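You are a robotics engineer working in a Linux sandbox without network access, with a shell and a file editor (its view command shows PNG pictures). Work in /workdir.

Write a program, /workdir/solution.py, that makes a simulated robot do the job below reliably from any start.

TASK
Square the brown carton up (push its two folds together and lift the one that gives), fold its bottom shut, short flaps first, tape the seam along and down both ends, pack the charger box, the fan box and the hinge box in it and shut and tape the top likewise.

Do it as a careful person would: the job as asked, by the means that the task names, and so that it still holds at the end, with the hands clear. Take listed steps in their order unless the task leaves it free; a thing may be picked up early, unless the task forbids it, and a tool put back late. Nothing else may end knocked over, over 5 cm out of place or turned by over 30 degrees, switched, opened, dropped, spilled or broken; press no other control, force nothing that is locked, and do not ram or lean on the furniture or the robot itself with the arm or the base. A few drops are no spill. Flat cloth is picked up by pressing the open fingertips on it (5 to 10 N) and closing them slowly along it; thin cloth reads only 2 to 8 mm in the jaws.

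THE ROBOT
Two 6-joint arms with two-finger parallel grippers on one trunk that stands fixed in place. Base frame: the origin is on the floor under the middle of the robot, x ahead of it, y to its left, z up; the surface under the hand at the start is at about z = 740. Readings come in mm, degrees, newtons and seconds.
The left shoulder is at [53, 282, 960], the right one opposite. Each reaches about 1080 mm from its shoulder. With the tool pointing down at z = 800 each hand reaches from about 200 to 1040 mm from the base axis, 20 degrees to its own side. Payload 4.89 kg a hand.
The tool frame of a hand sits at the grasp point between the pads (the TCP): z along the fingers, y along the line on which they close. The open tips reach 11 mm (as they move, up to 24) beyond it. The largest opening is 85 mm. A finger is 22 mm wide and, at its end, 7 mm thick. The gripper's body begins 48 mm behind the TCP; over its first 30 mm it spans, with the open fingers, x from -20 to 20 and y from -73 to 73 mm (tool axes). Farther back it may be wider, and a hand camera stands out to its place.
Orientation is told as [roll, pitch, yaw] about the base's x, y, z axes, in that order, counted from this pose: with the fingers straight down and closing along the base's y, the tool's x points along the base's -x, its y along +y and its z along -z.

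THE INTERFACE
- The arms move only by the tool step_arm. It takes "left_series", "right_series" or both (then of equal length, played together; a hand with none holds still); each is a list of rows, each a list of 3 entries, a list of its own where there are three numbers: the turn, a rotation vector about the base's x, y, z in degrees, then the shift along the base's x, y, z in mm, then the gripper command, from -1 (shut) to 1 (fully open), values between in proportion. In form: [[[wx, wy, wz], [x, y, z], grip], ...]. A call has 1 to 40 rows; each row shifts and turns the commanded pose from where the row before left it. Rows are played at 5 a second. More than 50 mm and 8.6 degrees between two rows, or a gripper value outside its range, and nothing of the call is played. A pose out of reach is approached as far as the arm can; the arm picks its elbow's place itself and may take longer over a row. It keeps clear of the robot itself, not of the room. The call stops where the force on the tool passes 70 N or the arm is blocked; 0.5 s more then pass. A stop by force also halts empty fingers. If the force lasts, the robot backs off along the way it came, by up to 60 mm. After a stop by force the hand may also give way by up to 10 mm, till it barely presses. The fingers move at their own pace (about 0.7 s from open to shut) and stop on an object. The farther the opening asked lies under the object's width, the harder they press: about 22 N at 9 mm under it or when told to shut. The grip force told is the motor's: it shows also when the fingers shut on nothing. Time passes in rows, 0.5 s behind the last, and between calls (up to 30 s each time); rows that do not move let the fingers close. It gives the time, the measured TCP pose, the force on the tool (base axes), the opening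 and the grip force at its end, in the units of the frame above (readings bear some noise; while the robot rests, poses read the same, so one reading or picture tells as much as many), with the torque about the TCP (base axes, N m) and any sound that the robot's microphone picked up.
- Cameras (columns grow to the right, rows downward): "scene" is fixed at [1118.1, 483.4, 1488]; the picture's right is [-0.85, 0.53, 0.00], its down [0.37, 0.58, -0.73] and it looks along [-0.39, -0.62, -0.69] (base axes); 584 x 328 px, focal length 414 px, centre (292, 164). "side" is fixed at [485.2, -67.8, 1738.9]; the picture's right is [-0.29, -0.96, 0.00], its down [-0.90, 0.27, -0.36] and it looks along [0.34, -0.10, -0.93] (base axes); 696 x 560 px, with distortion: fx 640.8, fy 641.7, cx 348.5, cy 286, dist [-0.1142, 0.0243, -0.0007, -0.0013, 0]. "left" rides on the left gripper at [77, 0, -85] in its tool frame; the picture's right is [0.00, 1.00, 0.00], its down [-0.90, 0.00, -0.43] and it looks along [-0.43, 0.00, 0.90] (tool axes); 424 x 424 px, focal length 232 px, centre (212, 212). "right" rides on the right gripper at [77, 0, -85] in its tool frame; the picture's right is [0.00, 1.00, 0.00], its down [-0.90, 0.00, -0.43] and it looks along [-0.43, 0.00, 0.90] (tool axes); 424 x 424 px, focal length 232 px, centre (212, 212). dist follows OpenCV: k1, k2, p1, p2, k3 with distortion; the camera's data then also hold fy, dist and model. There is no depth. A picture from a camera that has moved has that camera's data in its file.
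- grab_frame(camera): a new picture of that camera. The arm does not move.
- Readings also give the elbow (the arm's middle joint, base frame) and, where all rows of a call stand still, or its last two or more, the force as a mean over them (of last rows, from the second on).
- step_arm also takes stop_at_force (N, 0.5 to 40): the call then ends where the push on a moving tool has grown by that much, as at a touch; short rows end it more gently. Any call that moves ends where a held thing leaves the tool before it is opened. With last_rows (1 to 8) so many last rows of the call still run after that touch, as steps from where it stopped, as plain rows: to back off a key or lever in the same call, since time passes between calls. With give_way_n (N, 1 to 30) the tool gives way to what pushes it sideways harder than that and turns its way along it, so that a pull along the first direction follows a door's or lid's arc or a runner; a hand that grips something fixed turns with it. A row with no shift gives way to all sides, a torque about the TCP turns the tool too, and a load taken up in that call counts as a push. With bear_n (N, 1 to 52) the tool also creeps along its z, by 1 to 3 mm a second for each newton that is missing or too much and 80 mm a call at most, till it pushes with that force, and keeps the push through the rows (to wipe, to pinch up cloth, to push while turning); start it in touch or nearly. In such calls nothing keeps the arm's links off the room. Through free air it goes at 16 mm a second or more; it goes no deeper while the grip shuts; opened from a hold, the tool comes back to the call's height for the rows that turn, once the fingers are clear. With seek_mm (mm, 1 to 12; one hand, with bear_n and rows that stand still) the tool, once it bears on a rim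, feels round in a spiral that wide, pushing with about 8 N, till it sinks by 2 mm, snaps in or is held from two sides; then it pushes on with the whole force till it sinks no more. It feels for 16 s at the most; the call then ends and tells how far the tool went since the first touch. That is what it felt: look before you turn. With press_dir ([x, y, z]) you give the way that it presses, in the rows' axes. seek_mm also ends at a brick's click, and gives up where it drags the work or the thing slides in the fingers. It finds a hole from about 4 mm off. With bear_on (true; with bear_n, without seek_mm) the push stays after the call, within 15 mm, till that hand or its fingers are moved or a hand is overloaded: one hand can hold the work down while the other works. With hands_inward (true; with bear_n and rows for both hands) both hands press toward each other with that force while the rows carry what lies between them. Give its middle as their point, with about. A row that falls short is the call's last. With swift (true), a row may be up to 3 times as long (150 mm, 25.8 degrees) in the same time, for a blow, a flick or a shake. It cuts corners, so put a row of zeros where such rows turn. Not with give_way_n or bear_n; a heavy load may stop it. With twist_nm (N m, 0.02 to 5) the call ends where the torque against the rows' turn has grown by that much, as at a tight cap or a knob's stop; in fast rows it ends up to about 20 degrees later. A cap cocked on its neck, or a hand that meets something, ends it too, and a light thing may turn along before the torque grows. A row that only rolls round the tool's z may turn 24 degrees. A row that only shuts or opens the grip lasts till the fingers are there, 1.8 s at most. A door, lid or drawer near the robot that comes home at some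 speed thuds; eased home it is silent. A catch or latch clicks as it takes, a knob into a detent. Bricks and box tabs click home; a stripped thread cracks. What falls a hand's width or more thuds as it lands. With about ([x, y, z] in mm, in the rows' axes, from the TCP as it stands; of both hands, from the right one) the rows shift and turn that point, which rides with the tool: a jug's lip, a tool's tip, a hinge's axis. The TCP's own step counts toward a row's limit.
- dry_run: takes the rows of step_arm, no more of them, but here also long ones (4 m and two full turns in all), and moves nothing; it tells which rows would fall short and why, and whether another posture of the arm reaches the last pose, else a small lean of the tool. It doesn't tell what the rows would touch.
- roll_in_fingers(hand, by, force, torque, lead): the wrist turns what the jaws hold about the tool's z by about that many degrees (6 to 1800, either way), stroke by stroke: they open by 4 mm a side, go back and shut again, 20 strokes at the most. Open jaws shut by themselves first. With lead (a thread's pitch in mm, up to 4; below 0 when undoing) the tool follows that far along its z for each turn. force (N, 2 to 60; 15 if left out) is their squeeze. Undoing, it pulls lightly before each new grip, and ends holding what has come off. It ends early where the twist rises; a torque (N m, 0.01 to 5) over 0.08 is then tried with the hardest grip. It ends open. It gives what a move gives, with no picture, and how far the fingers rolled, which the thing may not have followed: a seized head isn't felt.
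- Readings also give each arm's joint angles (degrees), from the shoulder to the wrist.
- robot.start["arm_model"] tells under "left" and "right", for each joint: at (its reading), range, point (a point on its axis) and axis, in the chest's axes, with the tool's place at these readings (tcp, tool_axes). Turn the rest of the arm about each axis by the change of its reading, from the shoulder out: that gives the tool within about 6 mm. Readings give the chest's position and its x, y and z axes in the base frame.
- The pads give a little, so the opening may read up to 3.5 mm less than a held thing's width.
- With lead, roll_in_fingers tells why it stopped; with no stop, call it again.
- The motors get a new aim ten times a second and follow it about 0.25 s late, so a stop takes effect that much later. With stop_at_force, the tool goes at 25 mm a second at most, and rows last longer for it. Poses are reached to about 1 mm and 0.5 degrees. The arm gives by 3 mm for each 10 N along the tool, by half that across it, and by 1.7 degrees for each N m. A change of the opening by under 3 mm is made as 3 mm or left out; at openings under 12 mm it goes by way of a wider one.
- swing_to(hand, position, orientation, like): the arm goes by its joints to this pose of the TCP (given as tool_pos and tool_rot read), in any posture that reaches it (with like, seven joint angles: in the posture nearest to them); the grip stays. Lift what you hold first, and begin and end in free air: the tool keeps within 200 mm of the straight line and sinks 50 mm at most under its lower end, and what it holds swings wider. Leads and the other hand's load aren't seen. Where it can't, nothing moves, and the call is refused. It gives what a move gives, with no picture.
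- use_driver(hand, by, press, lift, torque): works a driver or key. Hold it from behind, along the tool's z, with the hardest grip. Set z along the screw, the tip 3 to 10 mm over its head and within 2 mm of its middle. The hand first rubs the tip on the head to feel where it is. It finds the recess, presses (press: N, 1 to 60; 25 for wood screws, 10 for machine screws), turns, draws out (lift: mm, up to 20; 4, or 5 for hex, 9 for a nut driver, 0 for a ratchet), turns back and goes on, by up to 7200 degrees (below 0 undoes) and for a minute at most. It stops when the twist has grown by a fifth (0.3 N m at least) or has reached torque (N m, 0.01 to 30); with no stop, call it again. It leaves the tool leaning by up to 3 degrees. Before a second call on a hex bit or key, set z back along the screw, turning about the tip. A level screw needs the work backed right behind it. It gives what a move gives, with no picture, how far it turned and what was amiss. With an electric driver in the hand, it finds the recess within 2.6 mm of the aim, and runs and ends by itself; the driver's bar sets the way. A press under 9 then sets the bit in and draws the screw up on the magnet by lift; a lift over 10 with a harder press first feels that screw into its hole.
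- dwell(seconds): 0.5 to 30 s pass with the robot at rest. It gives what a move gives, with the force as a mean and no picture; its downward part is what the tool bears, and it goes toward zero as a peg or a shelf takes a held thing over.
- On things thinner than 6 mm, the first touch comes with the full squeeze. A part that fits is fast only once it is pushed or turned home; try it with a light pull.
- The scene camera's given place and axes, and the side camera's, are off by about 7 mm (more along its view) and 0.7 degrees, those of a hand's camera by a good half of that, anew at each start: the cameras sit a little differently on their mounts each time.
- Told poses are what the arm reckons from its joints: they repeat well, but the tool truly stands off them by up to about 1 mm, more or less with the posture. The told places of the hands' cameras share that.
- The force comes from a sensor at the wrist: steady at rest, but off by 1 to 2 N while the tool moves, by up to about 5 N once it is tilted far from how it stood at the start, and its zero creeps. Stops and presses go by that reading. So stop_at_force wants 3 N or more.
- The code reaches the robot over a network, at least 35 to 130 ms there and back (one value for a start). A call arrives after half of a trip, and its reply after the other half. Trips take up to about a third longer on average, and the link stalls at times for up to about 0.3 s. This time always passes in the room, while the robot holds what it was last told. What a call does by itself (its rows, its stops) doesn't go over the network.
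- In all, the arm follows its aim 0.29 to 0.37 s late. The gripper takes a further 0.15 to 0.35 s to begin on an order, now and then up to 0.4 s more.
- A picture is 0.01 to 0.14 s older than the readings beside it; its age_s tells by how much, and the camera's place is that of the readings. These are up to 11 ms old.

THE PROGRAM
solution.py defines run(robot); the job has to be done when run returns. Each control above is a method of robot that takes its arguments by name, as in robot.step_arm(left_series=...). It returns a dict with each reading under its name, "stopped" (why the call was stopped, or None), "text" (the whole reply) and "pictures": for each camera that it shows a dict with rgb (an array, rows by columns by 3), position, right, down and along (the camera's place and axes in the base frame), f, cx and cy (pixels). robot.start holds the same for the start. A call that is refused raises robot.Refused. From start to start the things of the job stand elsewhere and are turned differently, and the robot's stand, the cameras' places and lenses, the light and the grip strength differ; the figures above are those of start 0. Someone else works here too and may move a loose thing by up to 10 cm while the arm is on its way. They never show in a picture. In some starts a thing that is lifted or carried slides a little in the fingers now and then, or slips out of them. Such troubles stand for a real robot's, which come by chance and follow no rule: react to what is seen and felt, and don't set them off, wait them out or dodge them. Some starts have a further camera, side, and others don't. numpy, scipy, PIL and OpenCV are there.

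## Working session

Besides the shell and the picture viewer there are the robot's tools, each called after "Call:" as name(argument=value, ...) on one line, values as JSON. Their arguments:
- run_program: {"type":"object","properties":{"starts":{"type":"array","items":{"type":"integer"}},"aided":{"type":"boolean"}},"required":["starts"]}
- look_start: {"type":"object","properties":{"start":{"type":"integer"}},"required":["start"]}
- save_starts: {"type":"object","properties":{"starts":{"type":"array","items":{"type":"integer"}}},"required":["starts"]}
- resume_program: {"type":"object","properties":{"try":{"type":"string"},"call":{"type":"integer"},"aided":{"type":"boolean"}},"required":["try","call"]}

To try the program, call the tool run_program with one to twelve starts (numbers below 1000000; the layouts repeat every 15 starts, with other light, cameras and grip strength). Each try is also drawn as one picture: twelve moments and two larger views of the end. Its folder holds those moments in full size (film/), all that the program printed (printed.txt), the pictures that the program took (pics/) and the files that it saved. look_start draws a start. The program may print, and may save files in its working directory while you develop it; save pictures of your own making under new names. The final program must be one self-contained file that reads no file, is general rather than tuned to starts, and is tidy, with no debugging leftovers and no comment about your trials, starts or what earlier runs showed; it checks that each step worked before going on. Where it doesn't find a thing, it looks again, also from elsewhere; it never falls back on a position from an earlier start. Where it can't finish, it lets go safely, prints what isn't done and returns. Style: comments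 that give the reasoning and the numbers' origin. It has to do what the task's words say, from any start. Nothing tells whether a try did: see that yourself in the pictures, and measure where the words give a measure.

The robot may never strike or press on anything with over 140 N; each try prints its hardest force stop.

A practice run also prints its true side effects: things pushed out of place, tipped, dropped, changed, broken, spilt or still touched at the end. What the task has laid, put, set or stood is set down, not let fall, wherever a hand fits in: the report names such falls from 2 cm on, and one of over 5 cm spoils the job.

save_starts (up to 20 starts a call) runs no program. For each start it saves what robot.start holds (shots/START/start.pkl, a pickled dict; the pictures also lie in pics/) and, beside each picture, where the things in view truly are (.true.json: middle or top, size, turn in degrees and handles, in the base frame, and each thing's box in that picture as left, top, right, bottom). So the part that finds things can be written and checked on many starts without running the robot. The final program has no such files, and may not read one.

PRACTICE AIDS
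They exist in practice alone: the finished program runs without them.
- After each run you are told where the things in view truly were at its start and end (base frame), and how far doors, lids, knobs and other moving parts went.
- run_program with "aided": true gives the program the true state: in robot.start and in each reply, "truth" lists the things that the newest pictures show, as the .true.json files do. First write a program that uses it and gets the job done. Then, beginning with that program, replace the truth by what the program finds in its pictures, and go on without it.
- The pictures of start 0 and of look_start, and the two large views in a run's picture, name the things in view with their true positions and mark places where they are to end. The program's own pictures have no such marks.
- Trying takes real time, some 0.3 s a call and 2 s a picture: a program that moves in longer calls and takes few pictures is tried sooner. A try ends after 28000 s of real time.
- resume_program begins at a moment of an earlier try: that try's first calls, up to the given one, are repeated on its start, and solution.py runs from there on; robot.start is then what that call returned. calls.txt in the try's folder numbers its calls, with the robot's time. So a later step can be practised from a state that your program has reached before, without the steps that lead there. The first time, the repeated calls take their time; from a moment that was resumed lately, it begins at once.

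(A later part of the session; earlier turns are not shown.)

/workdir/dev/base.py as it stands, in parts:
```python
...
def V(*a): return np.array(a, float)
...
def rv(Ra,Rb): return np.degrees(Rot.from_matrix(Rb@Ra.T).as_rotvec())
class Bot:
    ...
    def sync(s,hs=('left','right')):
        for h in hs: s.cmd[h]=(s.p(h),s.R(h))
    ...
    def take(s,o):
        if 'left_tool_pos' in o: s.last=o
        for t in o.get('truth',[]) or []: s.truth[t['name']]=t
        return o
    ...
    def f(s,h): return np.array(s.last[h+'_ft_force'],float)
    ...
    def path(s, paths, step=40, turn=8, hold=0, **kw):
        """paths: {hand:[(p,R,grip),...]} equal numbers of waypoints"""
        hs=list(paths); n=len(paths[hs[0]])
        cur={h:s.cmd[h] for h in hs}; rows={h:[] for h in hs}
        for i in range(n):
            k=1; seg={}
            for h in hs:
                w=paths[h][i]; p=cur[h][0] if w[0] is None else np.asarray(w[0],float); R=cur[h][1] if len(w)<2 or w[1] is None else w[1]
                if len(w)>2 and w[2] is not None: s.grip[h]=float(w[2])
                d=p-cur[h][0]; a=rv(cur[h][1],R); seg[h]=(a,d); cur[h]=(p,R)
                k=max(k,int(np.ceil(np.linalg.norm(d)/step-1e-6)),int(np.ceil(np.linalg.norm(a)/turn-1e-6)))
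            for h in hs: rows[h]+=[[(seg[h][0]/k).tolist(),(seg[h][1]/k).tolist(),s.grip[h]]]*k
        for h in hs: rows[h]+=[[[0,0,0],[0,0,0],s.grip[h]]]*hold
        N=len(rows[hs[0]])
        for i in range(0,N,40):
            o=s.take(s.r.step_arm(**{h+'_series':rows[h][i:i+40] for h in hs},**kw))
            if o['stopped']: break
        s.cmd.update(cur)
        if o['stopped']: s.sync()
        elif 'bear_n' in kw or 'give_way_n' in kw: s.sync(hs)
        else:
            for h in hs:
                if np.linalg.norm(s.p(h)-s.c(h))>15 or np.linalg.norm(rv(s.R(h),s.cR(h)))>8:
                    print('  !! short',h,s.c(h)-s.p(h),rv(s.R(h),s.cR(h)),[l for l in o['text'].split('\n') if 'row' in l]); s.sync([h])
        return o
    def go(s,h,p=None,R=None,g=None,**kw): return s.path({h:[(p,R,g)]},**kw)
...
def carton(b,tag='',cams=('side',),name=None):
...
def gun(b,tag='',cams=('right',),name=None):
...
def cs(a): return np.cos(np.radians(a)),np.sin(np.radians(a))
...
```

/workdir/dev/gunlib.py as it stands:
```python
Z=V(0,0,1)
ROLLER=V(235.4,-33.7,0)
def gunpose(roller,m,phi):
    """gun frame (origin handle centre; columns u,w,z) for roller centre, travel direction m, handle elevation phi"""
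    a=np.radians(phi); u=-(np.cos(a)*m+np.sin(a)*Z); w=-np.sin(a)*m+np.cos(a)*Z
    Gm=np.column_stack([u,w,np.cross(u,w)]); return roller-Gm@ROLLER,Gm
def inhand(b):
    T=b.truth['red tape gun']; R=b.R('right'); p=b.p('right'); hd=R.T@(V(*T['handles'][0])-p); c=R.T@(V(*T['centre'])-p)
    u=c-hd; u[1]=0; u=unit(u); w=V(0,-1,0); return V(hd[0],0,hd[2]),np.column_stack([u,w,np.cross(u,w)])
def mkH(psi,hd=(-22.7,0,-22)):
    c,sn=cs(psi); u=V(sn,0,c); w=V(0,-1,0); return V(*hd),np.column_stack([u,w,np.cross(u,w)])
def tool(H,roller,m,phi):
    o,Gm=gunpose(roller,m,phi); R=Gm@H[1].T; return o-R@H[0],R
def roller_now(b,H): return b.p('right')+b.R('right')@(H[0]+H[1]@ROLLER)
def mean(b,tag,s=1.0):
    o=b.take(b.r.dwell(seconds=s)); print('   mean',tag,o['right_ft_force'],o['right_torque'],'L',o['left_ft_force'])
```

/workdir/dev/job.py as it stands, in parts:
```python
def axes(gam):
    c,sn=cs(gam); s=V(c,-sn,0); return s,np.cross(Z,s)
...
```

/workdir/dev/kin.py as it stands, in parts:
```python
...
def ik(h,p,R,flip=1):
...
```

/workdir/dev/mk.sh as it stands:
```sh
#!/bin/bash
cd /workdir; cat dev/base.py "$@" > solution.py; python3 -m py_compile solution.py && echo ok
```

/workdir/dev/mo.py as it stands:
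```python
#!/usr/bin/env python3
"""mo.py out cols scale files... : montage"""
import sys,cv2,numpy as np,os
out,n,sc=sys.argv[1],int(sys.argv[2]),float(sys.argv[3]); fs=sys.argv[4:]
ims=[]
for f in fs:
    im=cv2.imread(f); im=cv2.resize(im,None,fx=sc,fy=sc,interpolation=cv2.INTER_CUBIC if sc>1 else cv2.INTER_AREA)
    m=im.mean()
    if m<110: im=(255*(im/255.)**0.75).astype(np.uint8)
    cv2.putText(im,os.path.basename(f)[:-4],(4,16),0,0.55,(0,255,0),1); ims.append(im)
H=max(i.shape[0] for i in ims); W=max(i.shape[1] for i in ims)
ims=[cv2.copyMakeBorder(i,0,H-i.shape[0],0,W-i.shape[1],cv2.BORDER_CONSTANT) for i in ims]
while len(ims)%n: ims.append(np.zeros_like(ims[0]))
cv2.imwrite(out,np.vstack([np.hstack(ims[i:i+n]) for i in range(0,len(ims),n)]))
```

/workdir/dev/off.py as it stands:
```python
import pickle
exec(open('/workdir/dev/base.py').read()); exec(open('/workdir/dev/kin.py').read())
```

```bash
cd /workdir && head -5 runs/026_start0/printed.txt | cut -c1-250; python3 dev/mo.py tmp/a.png 2 1.3 runs/026_start0/a2_scene.png runs/026_start0/a2_right.png runs/026_start0/a4_scene.png runs/026_start0/a4_right.png; cat > tmp/k.py <<'E'
exec(open('/workdir/dev/off.py').read()); exec(open('/workdir/dev/gunlib.py').read()); exec(open('/workdir/dev/job.py').read())
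H=mkH(43); C=V(732,-245,919.7); s,a=axes(75)
for e,dz,phi in ((140,-55,110),(140,-55,130),(135,-55,155),(121,-55,155),(121,-30,155),(121,-8,155),(120,0,155),(118,5,137),(113,9,101),(0,9,90),(-113,9,60),(-124,-50,30),(-124,-50,15)):
    p,R=tool(H,C+s*e+Z*dz,-s,phi); print(e,dz,phi,p,ik('right',p,R),ik('right',p,R,-1))
E
python3 tmp/k.py
```

```text
air: roller s135.9 a-1.4 z-56.4 F s-1.5 a-4.3 z-2.8 M [-0.22, -0.33, -0.47] gap 22.0 L [-0.7, 1.0, 7.2]
  <air> t=264.1 hd(tool)[-23.   -0.6 -22.5] c(tool)[ 41.1 -17.5  45.8] yaw106.0 tilt90 z[779.0, 1091.0] | p [807.6, -532.3, 992.5] F [-4.5, 0.3, -2.8] M [-0.22, -0.33, -0.47] gap 22.0 21.3 
touch: roller s124.7 a-0.2 z-52.3 F s-2.8 a-3.5 z-3.3 M [-0.3, -0.34, -0.56] gap 22.0 L [-0.5, -0.5, 5.4]
press2: roller s123.3 a0.3 z-51.9 F s-0.7 a-3.9 z-3.1 M [-0.32, -0.33, -0.45] gap 22.0 L [-0.9, -0.3, 4.2]
press4: roller s121.4 a0.8 z-52.7 F s0.5 a-4.0 z-2.8 M [-0.41, -0.37, -0.47] gap 22.0 L [-1.9, 0.3, 3.2]
140 -55 110 [ 792.9 -478.6 1044.7] [-27.9  22.2  96.1 143.9  49.7 -25.4] [-27.9  43.8  48.1 -62.5 -49.7 154.6]
140 -55 130 [ 807.3 -532.1  999.2] [-34.7  31.7  89.3 129.3  34.5 -29. ] None
135 -55 155 [ 816.9 -568.   920.3] [-39.   45.1  79.8 101.2  19.7 -42.7] [-39.   81.2  19.2 256.6 -19.7 137.3]
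121 -55 155 [ 813.3 -554.5  920.3] [-38.4  44.1  82.2 104.3  19.5 -40.9] [-38.4  78.   25.4 261.4 -19.5 139.1]
121 -30 155 [ 813.3 -554.5  945.3] [-38.4  42.2  81.5 101.6  19.5 -40.9] [-38.4  76.3  25.2 259.5 -19.5 139.1]
121 -8 155 [ 813.3 -554.5  967.3] [-38.4  40.6  80.7  99.2  19.5 -40.9] [-38.4  75.   24.6 257.6 -19.5 139.1]
120 0 155 [ 813.  -553.5  975.3] [-38.3  39.9  80.5  98.5  19.5 -40.7] [-38.3  74.4  24.7 257.2 -19.5 139.3]
118 5 137 [ 805.5 -525.6 1039.1] [-35.2  30.   86.3 119.2  30.  -29.1] None
113 9 101 [ 778.3 -424.1 1122.4] [-21.5  14.1  95.3 142.4  58.8 -22.7] [-21.5  36.4  46.5 -64.1 -58.8 157.3]
0 9 90 [ 739.2 -278.  1132.5] [ -3.9   9.4 100.9 151.7  77.3 -14. ] [ -3.9  27.6  56.7 -54.3 -77.3 166. ]
-113 9 60 [ 682.4  -66.  1122.1] [ 29.   19.5  93.4 155.  121.3 -10.4] [  29.    38.1   44.9  -54.9 -121.3  169.6]
-124 -50 30 [ 657.    28.6 1000.8] [ 43.   42.6  86.5 169.  151.6 -22. ] [  43.    56.8   39.   -44.4 -151.6  158. ]
-124 -50 15 [649.7  56.1 955. ] [ 46.3  55.9  78.2 182.7 163.3 -39.5] [  46.3   63.5   37.3  -30.5 -163.3  140.5]
```

View /workdir/tmp/a.png

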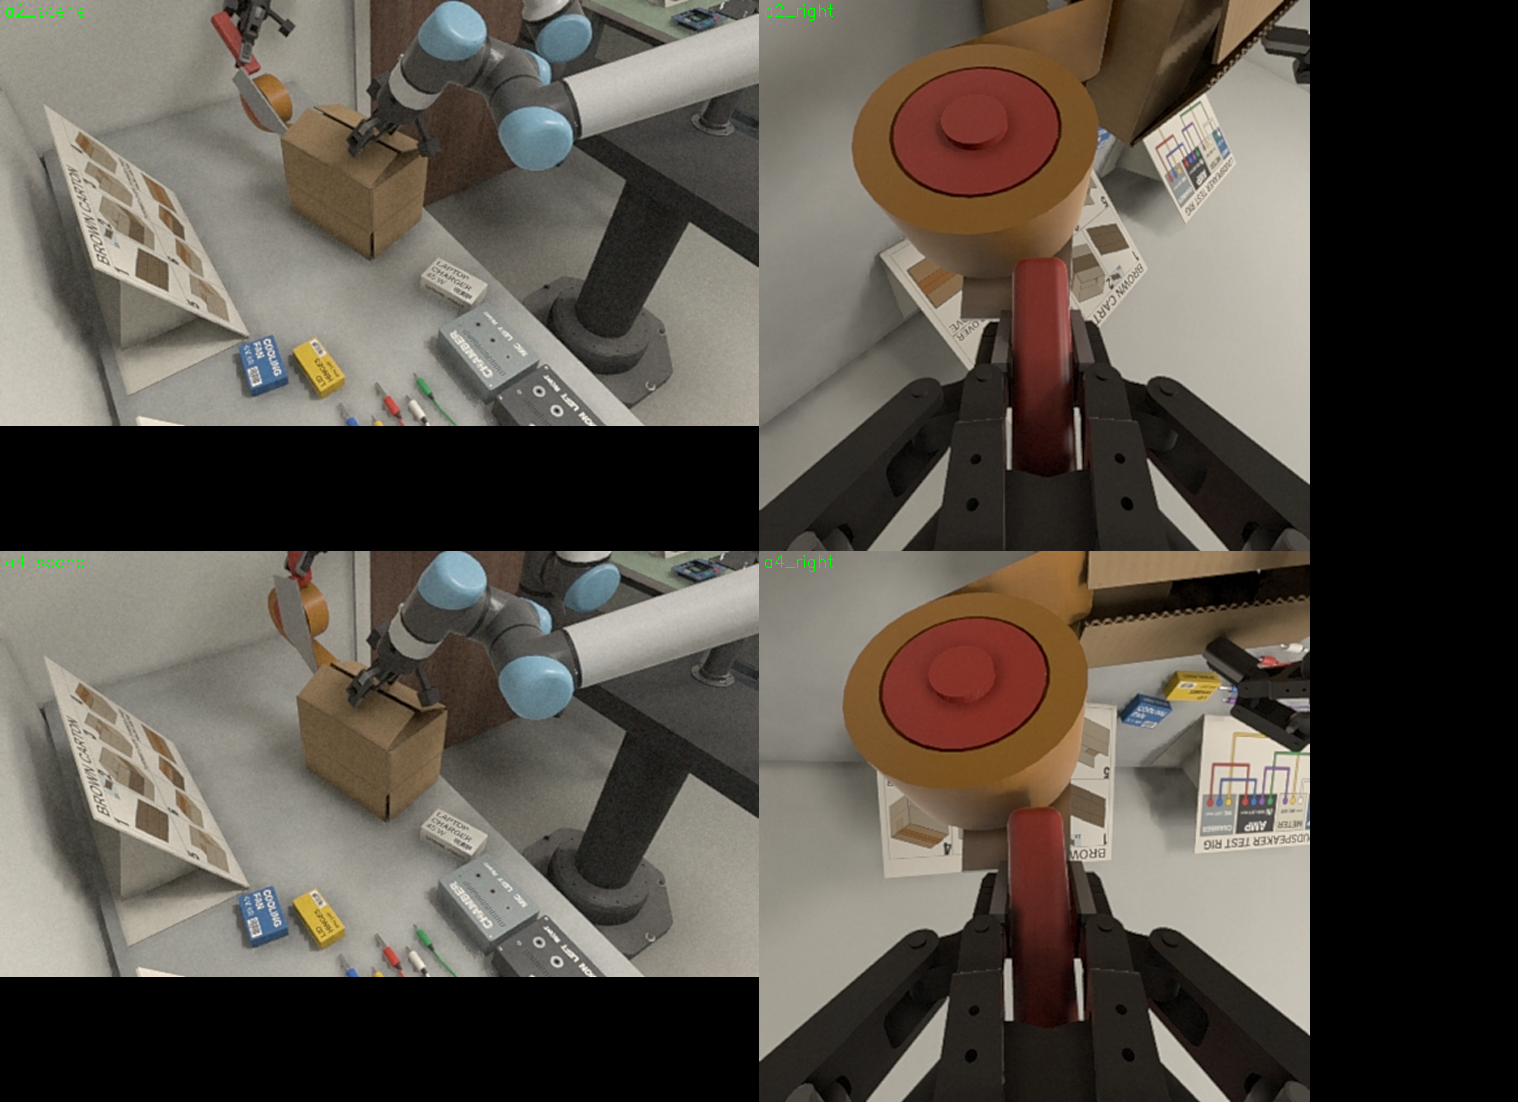

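```bash
cd /workdir && sed -n '125,140p' runs/026_start0/calls.txt | cut -c1-250; python3 - <<'E'
import re
s=open('/workdir/dev/base.py').read()
s=s.replace("        if o['stopped']: s.sync()\n","        if o['stopped']:\n            if 'changed by as' not in o['stopped']: print('  !! STOP',o['stopped'])\n            s.sync()\n")
open('/workdir/dev/base.py','w').write(s)
E
cat > dev/m.py <<'E'
def dry(b,h,p,R):
    o=b.r.dry_run(**{h+'_series':[[rv(b.R(h),R).tolist(),(p-b.p(h)).tolist(),-1]]}); return o['text'][:400]
def run(robot):
    b=Bot(robot); b.grip['left']=1; b.grip['right']=-1
    H=mkH(43); C=V(732,-245,919.7); gam=75; s,a=axes(gam); m=-s
    P=lambda e,dz,phi:tool(H,C+s*e+Z*dz,m,phi)
    for phi in (130,140,155,170): print(phi,dry(b,'right',*P(140,-55,phi)))
    o=b.path({'right':[P(140,-55,130),P(135,-55,155)]}); print(o['text'][:900])
E
dev/mk.sh dev/kin.py dev/gunlib.py dev/job.py dev/m.py
```

```text
125 260.5 s step_arm
126 261.4 s step_arm
127 263.0 s step_arm
128 264.1 s dwell
129 264.2 s grab_frame
130 266.1 s step_arm
131 267.3 s dwell
132 268.1 s step_arm
133 269.3 s dwell
134 270.2 s step_arm
135 271.4 s dwell
136 272.5 s dwell
137 272.8 s grab_frame
138 274.4 s step_arm
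139 275.5 s dwell
140 277.1 s step_arm
ok
```

Call:
resume_program(try="025_start0", call=125)

```text
start 0: the program ran to its end; ended at 263 s after 5 calls; force stops 0; side effects: carton back bottom is still touched; carton front bottom is still touched; tape gun is still touched; picture: runs/027_start0/film.png
truly, at the start (base frame, mm): brown carton middle [795.0, -165.0, 742.0], turned -90.0 degrees; charger box middle [682.0, 46.0, 758.0], turned 109.0 degrees; brown carton inside top [750.0, -165.0, 818.0], turned -90.0 degrees; fan box middle [1026.0, 4.0, 752.0], turned 82.0 degrees; hinge box middle [956.0, 53.0, 753.0], turned -87.0 degrees; brown carton back bottom flap middle [706.0, -315.0, 751.0], turned to 0.0 degrees (shut 90.0, open 0.0); brown carton back wall middle [795.0, -315.0, 751.0], turned to 178.0 degrees (shut 90.0, open 0.0); brown carton front bottom flap middle [706.0, -165.0, 742.0], turned to 0.0 degrees (shut 90.0, open 0.0); green plug middle [836.0, 160.0, 746.0], turned 1.0 degrees; brown carton left bottom flap middle [710.0, -130.0, 748.0], turned to 0.0 degrees (shut 90.0, open 0.0); white plug middle [866.0, 184.0, 746.0], turned 1.0 degrees; brown carton back top flap middle [884.0, -315.0, 751.0], turned to 0.0 degrees (shut 90.0, open 0.0); brown carton left wall middle [795.0, -130.0, 748.0], turned to 2.0 degrees (shut 90.0, open 0.0); red plug middle [894.0, 152.0, 747.0], turned 179.0 degrees; yellow plug middle [926.0, 184.0, 746.0], turned 1.0 degrees; brown carton front top flap middle [884.0, -165.0, 742.0], turned to 0.0 degrees (shut 90.0, open 0.0)
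truly, at the end (base frame, mm): brown carton middle [658.0, -266.0, 866.0], turned -75.0 degrees; charger box middle [687.0, 38.0, 758.0], turned 111.0 degrees; brown carton inside top [732.0, -245.0, 911.0], turned -75.0 degrees; fan box middle [1026.0, 4.0, 752.0], turned 82.0 degrees; hinge box middle [956.0, 53.0, 753.0], turned -87.0 degrees; brown carton left bottom flap middle [713.0, -173.0, 914.0], turned to 89.3 degrees (shut 90.0, open 0.0); brown carton back bottom flap middle [769.0, -233.0, 922.0], turned to 83.2 degrees (shut 90.0, open 0.0); brown carton front bottom flap middle [695.0, -256.0, 921.0], turned to 84.4 degrees (shut 90.0, open 0.0); brown carton left wall middle [702.0, -137.0, 866.0], turned to 90.7 degrees (shut 90.0, open 0.0); red tape gun middle [801.0, -505.0, 935.0], turned 106.0 degrees; brown carton back wall middle [806.0, -223.0, 866.0], turned to 89.3 degrees (shut 90.0, open 0.0); brown carton right bottom flap middle [751.0, -316.0, 914.0], turned to 89.4 degrees (shut 90.0, open 0.0); brown carton left top flap middle [702.0, -137.0, 782.0], turned to 0.2 degrees (shut 90.0, open 0.0); brown carton back top flap middle [805.0, -223.0, 778.0], turned to 0.9 degrees (shut 90.0, open 0.0); brown carton front top flap middle [659.0, -266.0, 778.0], turned to 0.6 degrees (shut 90.0, open 0.0); brown carton right wall middle [762.0, -352.0, 866.0], turned to 90.7 degrees (shut 90.0, open 0.0)
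truly, parts that move: brown carton back bottom flap turns from 90 (shut) to 0 (open) degrees: 0 at the start, 0 to 90 on the way, 83.2 at the end; brown carton back wall turns from 90 (shut) to 0 (open) degrees: 178 at the start, 89.3 to 178 on the way, 89.3 at the end; brown carton front bottom flap turns from 90 (shut) to 0 (open) degrees: 0 at the start, 0 to 90.3 on the way, 84.4 at the end; brown carton left bottom flap turns from 90 (shut) to 0 (open) degrees: 0 at the start, 0 to 90 on the way, 89.3 at the end; brown carton back top flap turns from 90 (shut) to 0 (open) degrees: 0 at the start, 0 to 1 on the way, 0.9 at the end; brown carton left wall turns from 90 (shut) to 0 (open) degrees: 2 at the start, 2 to 90.7 on the way, 90.7 at the end; brown carton front top flap turns from 90 (shut) to 0 (open) degrees: 0 at the start, 0 to 0.6 on the way, 0.6 at the end; brown carton right bottom flap turns from 90 (shut) to 0 (open) degrees: 90 at the start, 89.4 to 90 on the way, 89.4 at the end
130 every row is in reach
140 every row is in reach
155 every row is in reach
170 every row is in reach
  !! STOP stopped in row 6 (right hand): the arm was blocked (forearm on something outside); the commanded pose is now the measured one
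t: 262.6
left_tool_pos: [714.5, -181.2, 934.7]
left_tool_rot: [0.5, -30.6, -75.5]
left_ft_force: [-2.7, 0.8, 7.2]
left_torque: [-0.04, -0.17, 0.03]
left_finger_gap: 87.6
left_grasp_force: 2.7
left_joint angles: [28.0, 48.1, 0.0, 62.6, 132.8, 68.4, -43.0]
left_elbow: [336.0, 265.1, 1244.0]
right_tool_pos: [807.7, -532.3, 992.1]
right_tool_rot: [50.6, -30.1, -16.5]
right_ft_force: [-3.9, 0.6, -2.3]
right_torque: [-0.26, -0.28, -0.45]
right_finger_gap: 22.0
right_grasp_force: 21.3
right_joint angles: [-34.9, 32.6, 0.0, 88.6, 127.3, 33.5, -29.7]
right_elbow: [251.9, -545.0, 1317.8]
right joints allow a turn about the tool's z of: [200.0, -140.0]
the right forearm leant on something, up to 41 N
chest position: [-0.2, 0.1, 959.9]
chest axes: [[1.0, 0.0, 0.0002], [0.0, 1.0, -0.0001], [-0.0002, 0.0001, 1.0]]
stops so far: 1
stopped in row 6 (right hand): the arm was blocked (forearm on something
```

```bash
cd /workdir; for i in 0 1 2 3 4 5 6 7 8 9 10 11 12 13 14; do cp shots/$i/pics/000_scene.png tmp/sc$i.png; done; python3 dev/mo.py tmp/a.png 3 0.95 $(for i in 0 1 2 3 4 5 6 7 8 9 10 11 12 13 14; do echo tmp/sc$i.png; done)
```

```text
(no output)
```

View /workdir/tmp/a.png

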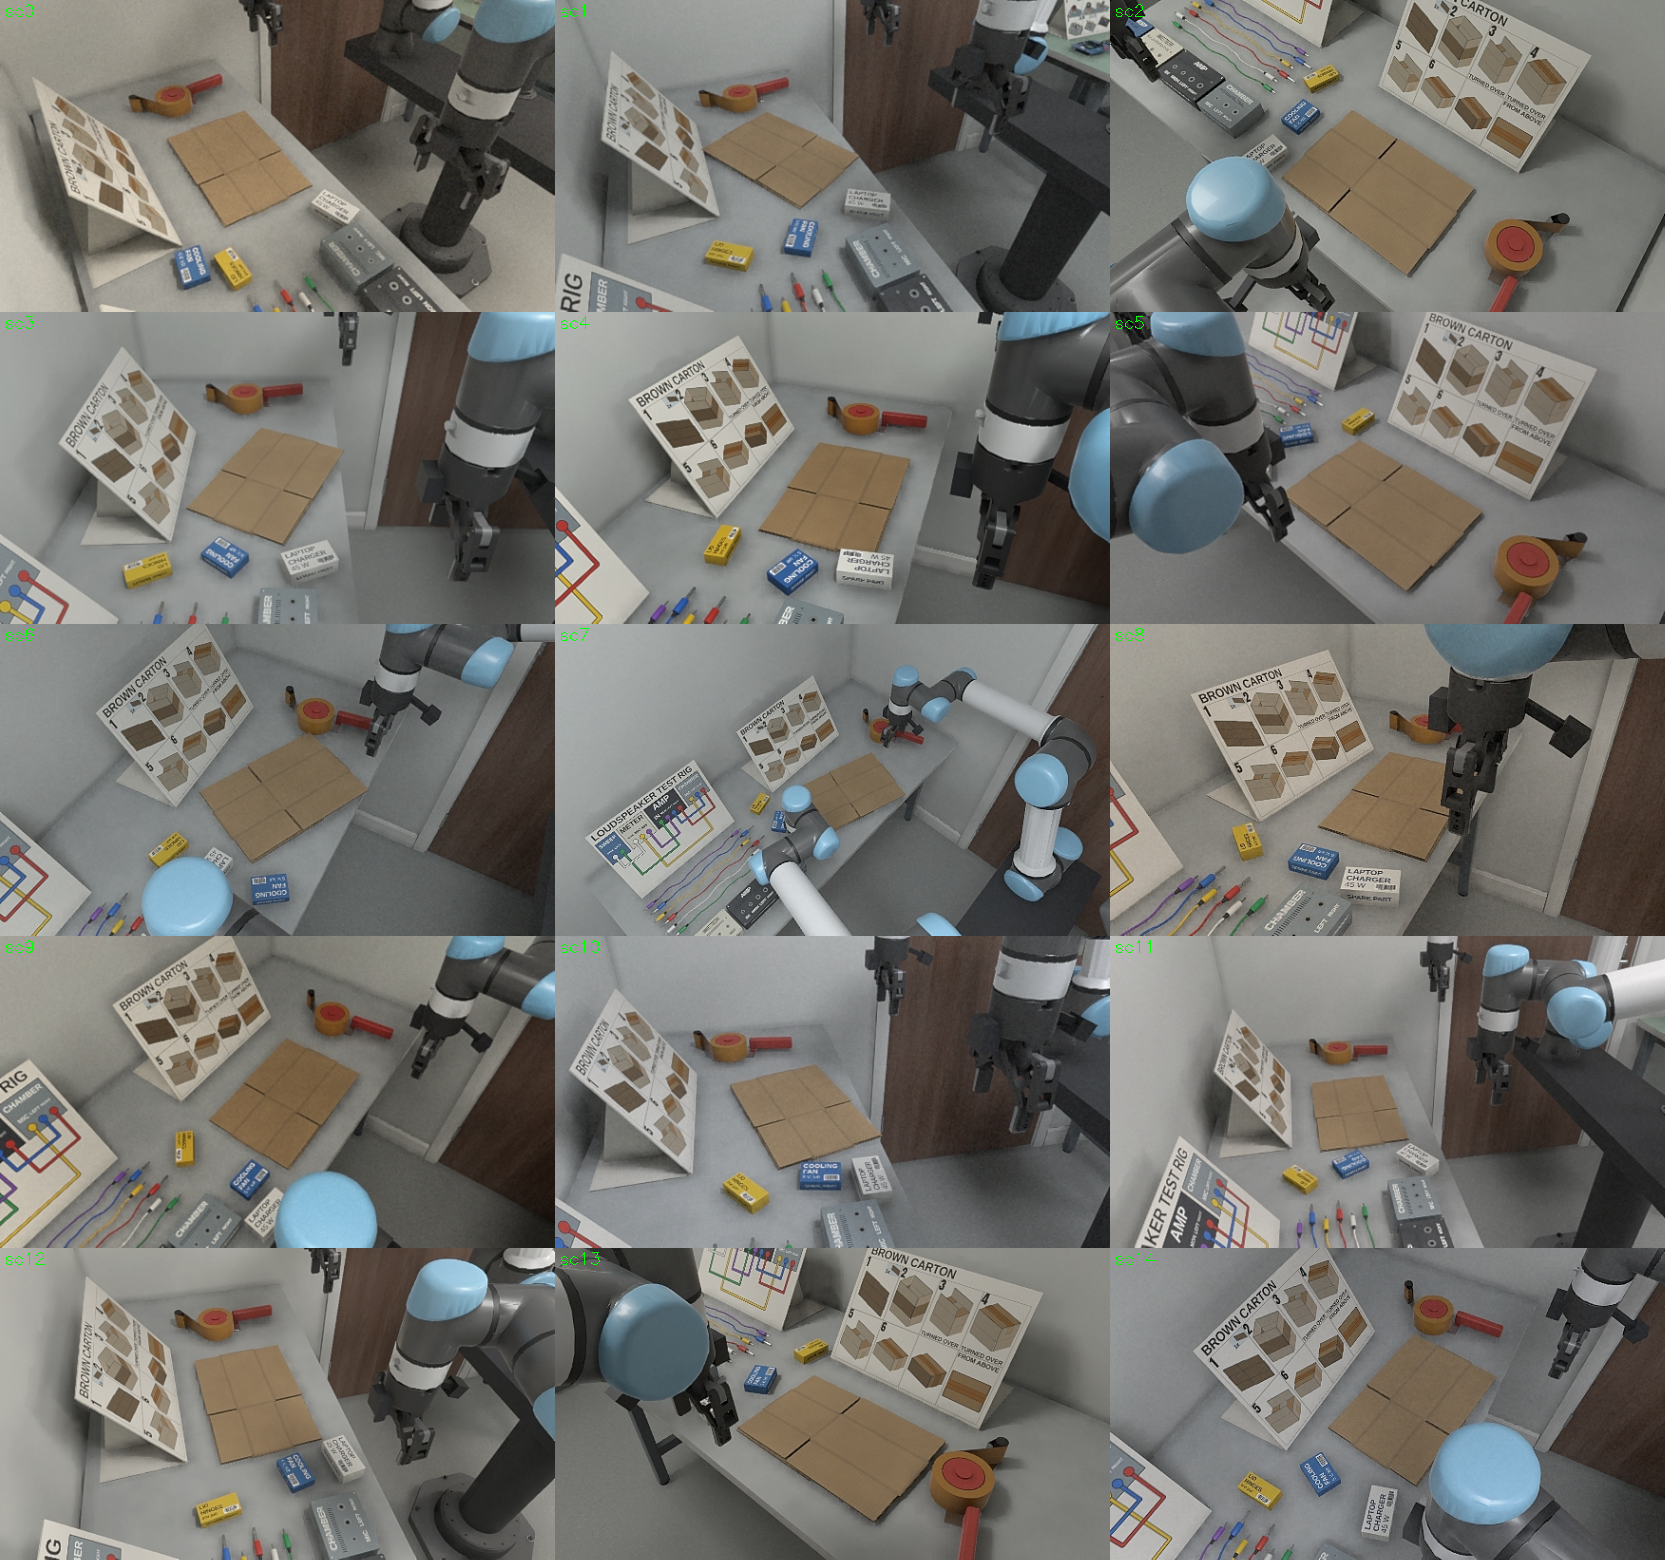

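```bash
cd /workdir && cat > dev/cam.py <<'E'
import json,numpy as np,cv2
def load(name):
    d=json.load(open(name+'.json')); d['rgb']=cv2.imread(name+'.png')[:,:,::-1].copy(); return d
def ray(c,u,v):
    if c.get('dist') is not None and any(c['dist']):
        K=np.array([[c['f'],0,c['cx']],[0,c.get('fy',c['f']),c['cy']],[0,0,1]]); x,y=cv2.undistortPoints(np.array([[[u,v]]],float),K,np.array(c['dist'],float))[0,0]
    else: x,y=(u-c['cx'])/c['f'],(v-c['cy'])/c['f']
    return np.array(c['along'])+x*np.array(c['right'])+y*np.array(c['down'])
def onz(c,u,v,z):
    d=ray(c,u,v); p=np.array(c['position'],float); return p+d*(z-p[2])/d[2]
def proj(c,P):
    P=np.asarray(P,float)-np.array(c['position']); z=P@np.array(c['along']); x=P@np.array(c['right'])/z; y=P@np.array(c['down'])/z
    if c.get('dist') is not None and any(c['dist']):
        k1,k2,p1,p2,k3=c['dist']; r=x*x+y*y; k=1+r*(k1+r*(k2+r*k3)); x,y=x*k+2*p1*x*y+p2*(r+2*x*x),y*k+p1*(r+2*y*y)+2*p2*x*y
    return np.stack([c['cx']+c['f']*x,c['cy']+c.get('fy',c['f'])*y],-1)
def ortho(c,x0,x1,y0,y1,z,res):
    X,Y=np.meshgrid(np.arange(x1,x0,-res),np.arange(y1,y0,-res),indexing='ij'); P=np.stack([X,Y,X*0+z],-1)
    uv=proj(c,P).astype(np.float32); uv[(P-np.array(c['position']))@np.array(c['along'])<1]=-1
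    return cv2.remap(c['rgb'],uv[...,0],uv[...,1],cv2.INTER_LINEAR)
E
cat > tmp/k.py <<'E'
exec(open('/workdir/dev/off.py').read()); exec(open('/workdir/dev/cam.py').read())
c=load('runs/003_start0/g1')
print(onz(c,69.6,46.4,740),onz(c,56,364,740),onz(c,420,70,740))
ims=[]
import os
for i in range(15):
    best=None
    for cam in('scene',):
        c=load(f'shots/{i}/pics/000_{cam}'); im=ortho(c,500,1400,-950,250,740,3)
    im=(255*(im/255.)**0.7).astype(np.uint8)
    for y in(-800,-400,0): cv2.line(im,((250-y)//3,0),((250-y)//3,300),(0,255,0),1)
    for x in(600,1000): cv2.line(im,(0,(1400-x)//3),(400,(1400-x)//3),(0,255,0),1)
    cv2.putText(im,str(i),(4,16),0,0.6,(255,0,0),2); ims.append(im)
ims.append(ims[0]*0)
cv2.imwrite('tmp/a.png',np.vstack([np.hstack(ims[i:i+4]) for i in range(0,16,4)])[:,:,::-1])
E
python3 tmp/k.py
```

```text
[ 608.5 -776.1  740. ] [1034.7 -769.1  740. ] [ 603.4 -317.6  740. ]
```

View /workdir/tmp/a.png

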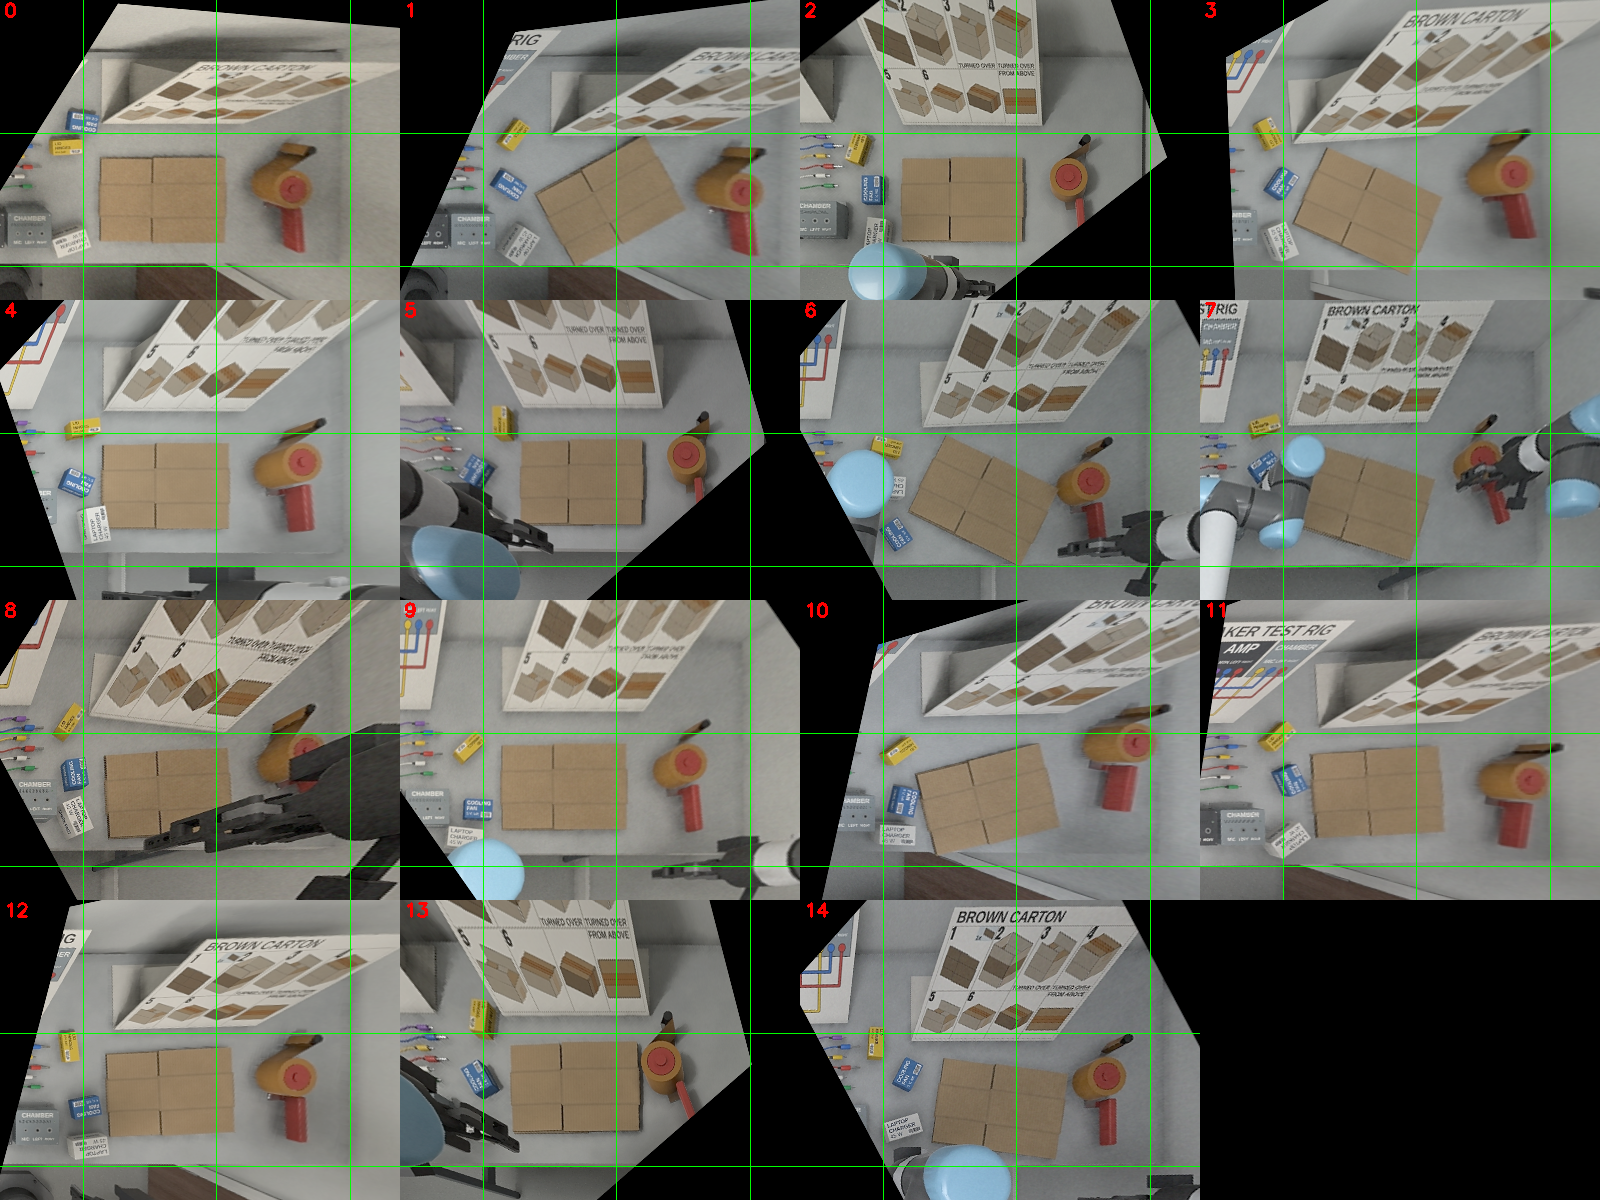

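```bash
cd /workdir; cat > dev/m.py <<'E'
def run(robot):
    b=Bot(robot); b.grip['left']=1; b.grip['right']=-1
    H=mkH(43); C=V(732,-245,919.7); gam=75; s,a=axes(gam); m=-s
    P=lambda e,dz,phi:tool(H,C+s*e+Z*dz,m,phi)
    def rep(tag,name=None,cams=('right',)):
        o=b.take(b.r.dwell(seconds=0.6)); r=roller_now(b,H)-C; f=b.f('right')
        print(f"{tag}: roller s{r@s:.1f} a{r@a:.1f} z{r[2]:.1f} F s{f@s:.1f} a{f@a:.1f} z{f[2]:.1f} M",o['right_torque'],'gap',o['right_finger_gap'],'L',o['left_ft_force'],o['left_tool_pos'][2])
        if name: gun(b,tag,cams=cams,name=name)
    o=b.path({'left':[(None,)]},hold=8,bear_n=15,press_dir=[0,0,-1],bear_on=True); print(o['text'][-300:]); carton(b,'bear')
    b.path({'right':[P(135,-55,120)]}); rep('air')
    b.go('right',*P(105,-55,120),step=2,stop_at_force=4); rep('touch')
    e=(roller_now(b,H)-C)@s
    for d in (2,4): b.go('right',*P(e-d,-55,120)); rep(f'press{d}')
    b.go('right',*P(e-4,-30,120),step=4); rep('up1')
    b.go('right',*P(e-4,-8,120),step=4); rep('up2','a2',('right','scene'))
    r=9
    for t in (0,30,60,90):
        b.go('right',*P(e-13+r*cs(t)[0],r*cs(t)[1],120-t*0.25),step=3,turn=4); rep(f'c{t}')
    b.go('right',*P(80,r,97),step=4); rep('top1')
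    b.go('right',*P(30,r,97),step=4); rep('top2','a4',('right','scene','side')); carton(b,'top')
E
dev/mk.sh dev/kin.py dev/gunlib.py dev/job.py dev/m.py
```

```text
ok
```

Call:
resume_program(try="025_start0", call=125, aided=true)

```text
start 0: the program ran to its end; ended at 303 s after 32 calls; force stops 0; side effects: carton back bottom is still touched; carton front bottom is still touched; tape gun is still touched; picture: runs/028_start0/film.png
truly, at the start (base frame, mm): brown carton middle [795.0, -165.0, 742.0], turned -90.0 degrees; charger box middle [682.0, 46.0, 758.0], turned 109.0 degrees; brown carton inside top [750.0, -165.0, 818.0], turned -90.0 degrees; fan box middle [1026.0, 4.0, 752.0], turned 82.0 degrees; hinge box middle [956.0, 53.0, 753.0], turned -87.0 degrees; brown carton back bottom flap middle [706.0, -315.0, 751.0], turned to 0.0 degrees (shut 90.0, open 0.0); brown carton back wall middle [795.0, -315.0, 751.0], turned to 178.0 degrees (shut 90.0, open 0.0); brown carton front bottom flap middle [706.0, -165.0, 742.0], turned to 0.0 degrees (shut 90.0, open 0.0); green plug middle [836.0, 160.0, 746.0], turned 1.0 degrees; brown carton left bottom flap middle [710.0, -130.0, 748.0], turned to 0.0 degrees (shut 90.0, open 0.0); white plug middle [866.0, 184.0, 746.0], turned 1.0 degrees; brown carton back top flap middle [884.0, -315.0, 751.0], turned to 0.0 degrees (shut 90.0, open 0.0); brown carton left wall middle [795.0, -130.0, 748.0], turned to 2.0 degrees (shut 90.0, open 0.0); red plug middle [894.0, 152.0, 747.0], turned 179.0 degrees; yellow plug middle [926.0, 184.0, 746.0], turned 1.0 degrees; brown carton front top flap middle [884.0, -165.0, 742.0], turned to 0.0 degrees (shut 90.0, open 0.0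)
truly, at the end (base frame, mm): brown carton middle [658.0, -265.0, 866.0], turned -75.0 degrees; charger box middle [687.0, 38.0, 758.0], turned 111.0 degrees; brown carton inside top [732.0, -245.0, 911.0], turned -75.0 degrees; fan box middle [1026.0, 4.0, 752.0], turned 82.0 degrees; hinge box middle [956.0, 53.0, 753.0], turned -87.0 degrees; brown carton left bottom flap middle [713.0, -173.0, 913.0], turned to 90.0 degrees (shut 90.0, open 0.0); brown carton back bottom flap middle [769.0, -233.0, 917.0], turned to 90.3 degrees (shut 90.0, open 0.0); brown carton front bottom flap middle [695.0, -255.0, 917.0], turned to 90.3 degrees (shut 90.0, open 0.0); brown carton left wall middle [702.0, -136.0, 866.0], turned to 90.7 degrees (shut 90.0, open 0.0); red tape gun middle [759.0, -340.0, 1065.0], turned 107.0 degrees; brown carton back wall middle [805.0, -223.0, 866.0], turned to 89.3 degrees (shut 90.0, open 0.0); brown carton right bottom flap middle [751.0, -315.0, 913.0], turned to 90.0 degrees (shut 90.0, open 0.0); brown carton left top flap middle [702.0, -136.0, 782.0], turned to 0.2 degrees (shut 90.0, open 0.0); brown carton back top flap middle [805.0, -223.0, 778.0], turned to 0.9 degrees (shut 90.0, open 0.0); brown carton front top flap middle [658.0, -265.0, 778.0], turned to 0.6 degrees (shut 90.0, open 0.0); brown carton right wall middle [761.0, -352.0, 866.0], turned to 90.7 degrees (shut 90.0, open 0.0)
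truly, parts that move: brown carton back bottom flap turns from 90 (shut) to 0 (open) degrees: 0 at the start, 0 to 90.3 on the way, 90.3 at the end; brown carton back wall turns from 90 (shut) to 0 (open) degrees: 178 at the start, 89.3 to 178 on the way, 89.3 at the end; brown carton front bottom flap turns from 90 (shut) to 0 (open) degrees: 0 at the start, 0 to 90.3 on the way, 90.3 at the end; brown carton left bottom flap turns from 90 (shut) to 0 (open) degrees: 0 at the start, 0 to 90 on the way, 90 at the end; brown carton back top flap turns from 90 (shut) to 0 (open) degrees: 0 at the start, 0 to 1.1 on the way, 0.9 at the end; brown carton left wall turns from 90 (shut) to 0 (open) degrees: 2 at the start, 2 to 90.7 on the way, 90.7 at the end; brown carton front top flap turns from 90 (shut) to 0 (open) degrees: 0 at the start, 0 to 0.6 on the way, 0.6 at the end; brown carton right bottom flap turns from 90 (shut) to 0 (open) degrees: 90 at the start, 90 to 90 on the way, 90 at the end
2.0
right_grasp_force: 21.8
right_joint angles: [-27.9, 22.6, 0.0, 97.1, 147.4, 48.6, -24.3]
right_elbow: [207.1, -490.0, 1352.1]
left joints allow a turn about the tool's z of: [130.0, -210.0]
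chest position: [-0.2, -0.0, 959.9]
chest axes: [[1.0, 0.0, 0.0002], [0.0, 1.0, 0.0], [-0.0002, 0.0, 1.0]]
  <bear> t=263.0 c[658.0, -265.0, 866.0] yaw-75.0 tilt90 kbf=90 ktf=1 kw=89 fbf=90 ftf=0 lbf=90 ltf=0 lw=91 rbf=90 rw=91  | FL [0.7, -1.4, 14.8] FR [-2.4, -0.5, -3.7] 
air: roller s135.9 a-0.1 z-55.5 F s-0.6 a-2.4 z-3.2 M [-0.08, -0.21, -0.19] gap 22.0 L [0.3, -2.0, 14.2] 930.5
touch: roller s122.9 a-0.1 z-57.1 F s0.7 a-3.5 z-3.1 M [-0.32, -0.38, -0.25] gap 22.0 L [0.2, -1.5, 14.5] 930.4
press2: roller s123.0 a-0.5 z-54.9 F s1.6 a-3.1 z-4.0 M [-0.51, -0.45, -0.24] gap 22.0 L [0.3, -1.6, 14.2] 930.4
press4: roller s122.2 a0.8 z-55.9 F s4.2 a-3.3 z-2.5 M [-0.82, -0.52, -0.22] gap 22.0 L [-0.1, -1.0, 14.4] 930.4
up1: roller s121.7 a0.7 z-30.8 F s3.2 a-2.9 z-3.7 M [-0.81, -0.46, -0.2] gap 22.0 L [-0.5, 0.2, 14.0] 930.5
up2: roller s121.4 a0.6 z-7.5 F s2.9 a-3.0 z-3.8 M [-0.67, -0.46, -0.19] gap 22.0 L [-0.5, -0.3, 14.4] 930.5
  <up2> t=279.5 hd(tool)[-22.8   0.3 -21.8] c(tool)[ 41.1 -18.2  45.9] yaw106.0 tilt90 z[846.0, 1175.0] | p [795.4, -488.6, 1072.5] F [-2.1, -3.6, -3.8] M [-0.67, -0.46, -0.19] gap 22.0 22.2 
c0: roller s118.3 a1.0 z3.0 F s1.4 a-3.3 z-0.6 M [-0.27, -0.34, -0.3] gap 22.0 L [0.1, -1.0, 14.4] 930.4
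c30: roller s116.2 a0.7 z6.5 F s-0.4 a-2.7 z-3.2 M [-0.01, -0.24, -0.15] gap 22.0 L [0.3, -1.1, 14.5] 930.4
c60: roller s112.5 a2.0 z10.3 F s-0.4 a-2.1 z-2.3 M [-0.01, -0.1, -0.08] gap 22.0 L [-0.2, -1.1, 14.1] 930.4
c90: roller s108.7 a2.1 z10.6 F s-0.0 a-2.0 z-2.6 M [0.09, -0.07, 0.01] gap 22.0 L [0.0, -1.4, 14.1] 930.4
top1: roller s79.0 a2.5 z11.2 F s0.1 a-2.0 z-3.2 M [0.13, -0.14, 0.01] gap 22.0 L [0.1, -1.2, 14.4] 930.4
top2: roller s29.1 a2.4 z11.0 F s-0.3 a-2.2 z-3.0 M [0.09, -0.14, -0.02] gap 22.0 L [0.1, -1.1, 14.3] 930.4
  <top2> t=302.3 hd(tool)[-23.3  -0.1 -22. ] c(tool)[ 40.9 -17.7  46. ] yaw107.0 tilt90 z[905.0, 1225.0] | p [755.0, -331.3, 1128.3] F [-2.2, -0.3, -3.0] M [0.09, -0.14, -0.02] gap 22.0 22.1 
  <top> t=302.3 c[658.0, -265.0, 866.0] yaw-75.0 tilt90 kbf=90 ktf=1 kw=89 fbf=90 ftf=1 lbf=90 ltf=0 lw=91 rbf=90 rw=91  | FL [0.1, -1.1, 14.3] FR [-2.2, -0.3, -3.0]
```

```bash
cd /workdir && python3 dev/mo.py tmp/a.png 2 1.3 runs/028_start0/a2_right.png runs/028_start0/a4_right.png runs/028_start0/a4_scene.png  runs/028_start0/a4_side.png; grep -n . runs/028_start0/calls.txt | sed -n '126,160p' | cut -d: -f2 | tr '\n' ';'
```

```text
126 263.0 s step_arm;127 263.0 s grab_frame;128 264.3 s step_arm;129 265.4 s dwell;130 268.0 s step_arm;131 269.2 s dwell;132 270.1 s step_arm;133 271.2 s dwell;134 272.1 s step_arm;135 273.2 s dwell;136 275.3 s step_arm;137 276.5 s dwell;138 278.3 s step_arm;139 279.5 s dwell;140 279.5 s grab_frame;141 279.6 s grab_frame;142 280.9 s step_arm;143 282.1 s dwell;144 284.9 s step_arm;145 286.1 s dwell;146 288.9 s step_arm;147 290.1 s dwell;148 293.0 s step_arm;149 294.2 s dwell;150 296.8 s step_arm;151 297.9 s dwell;152 301.2 s step_arm;153 302.3 s dwell;154 302.4 s grab_frame;155 302.5 s grab_frame;156 302.5 s grab_frame;157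 302.6 s grab_frame;
```

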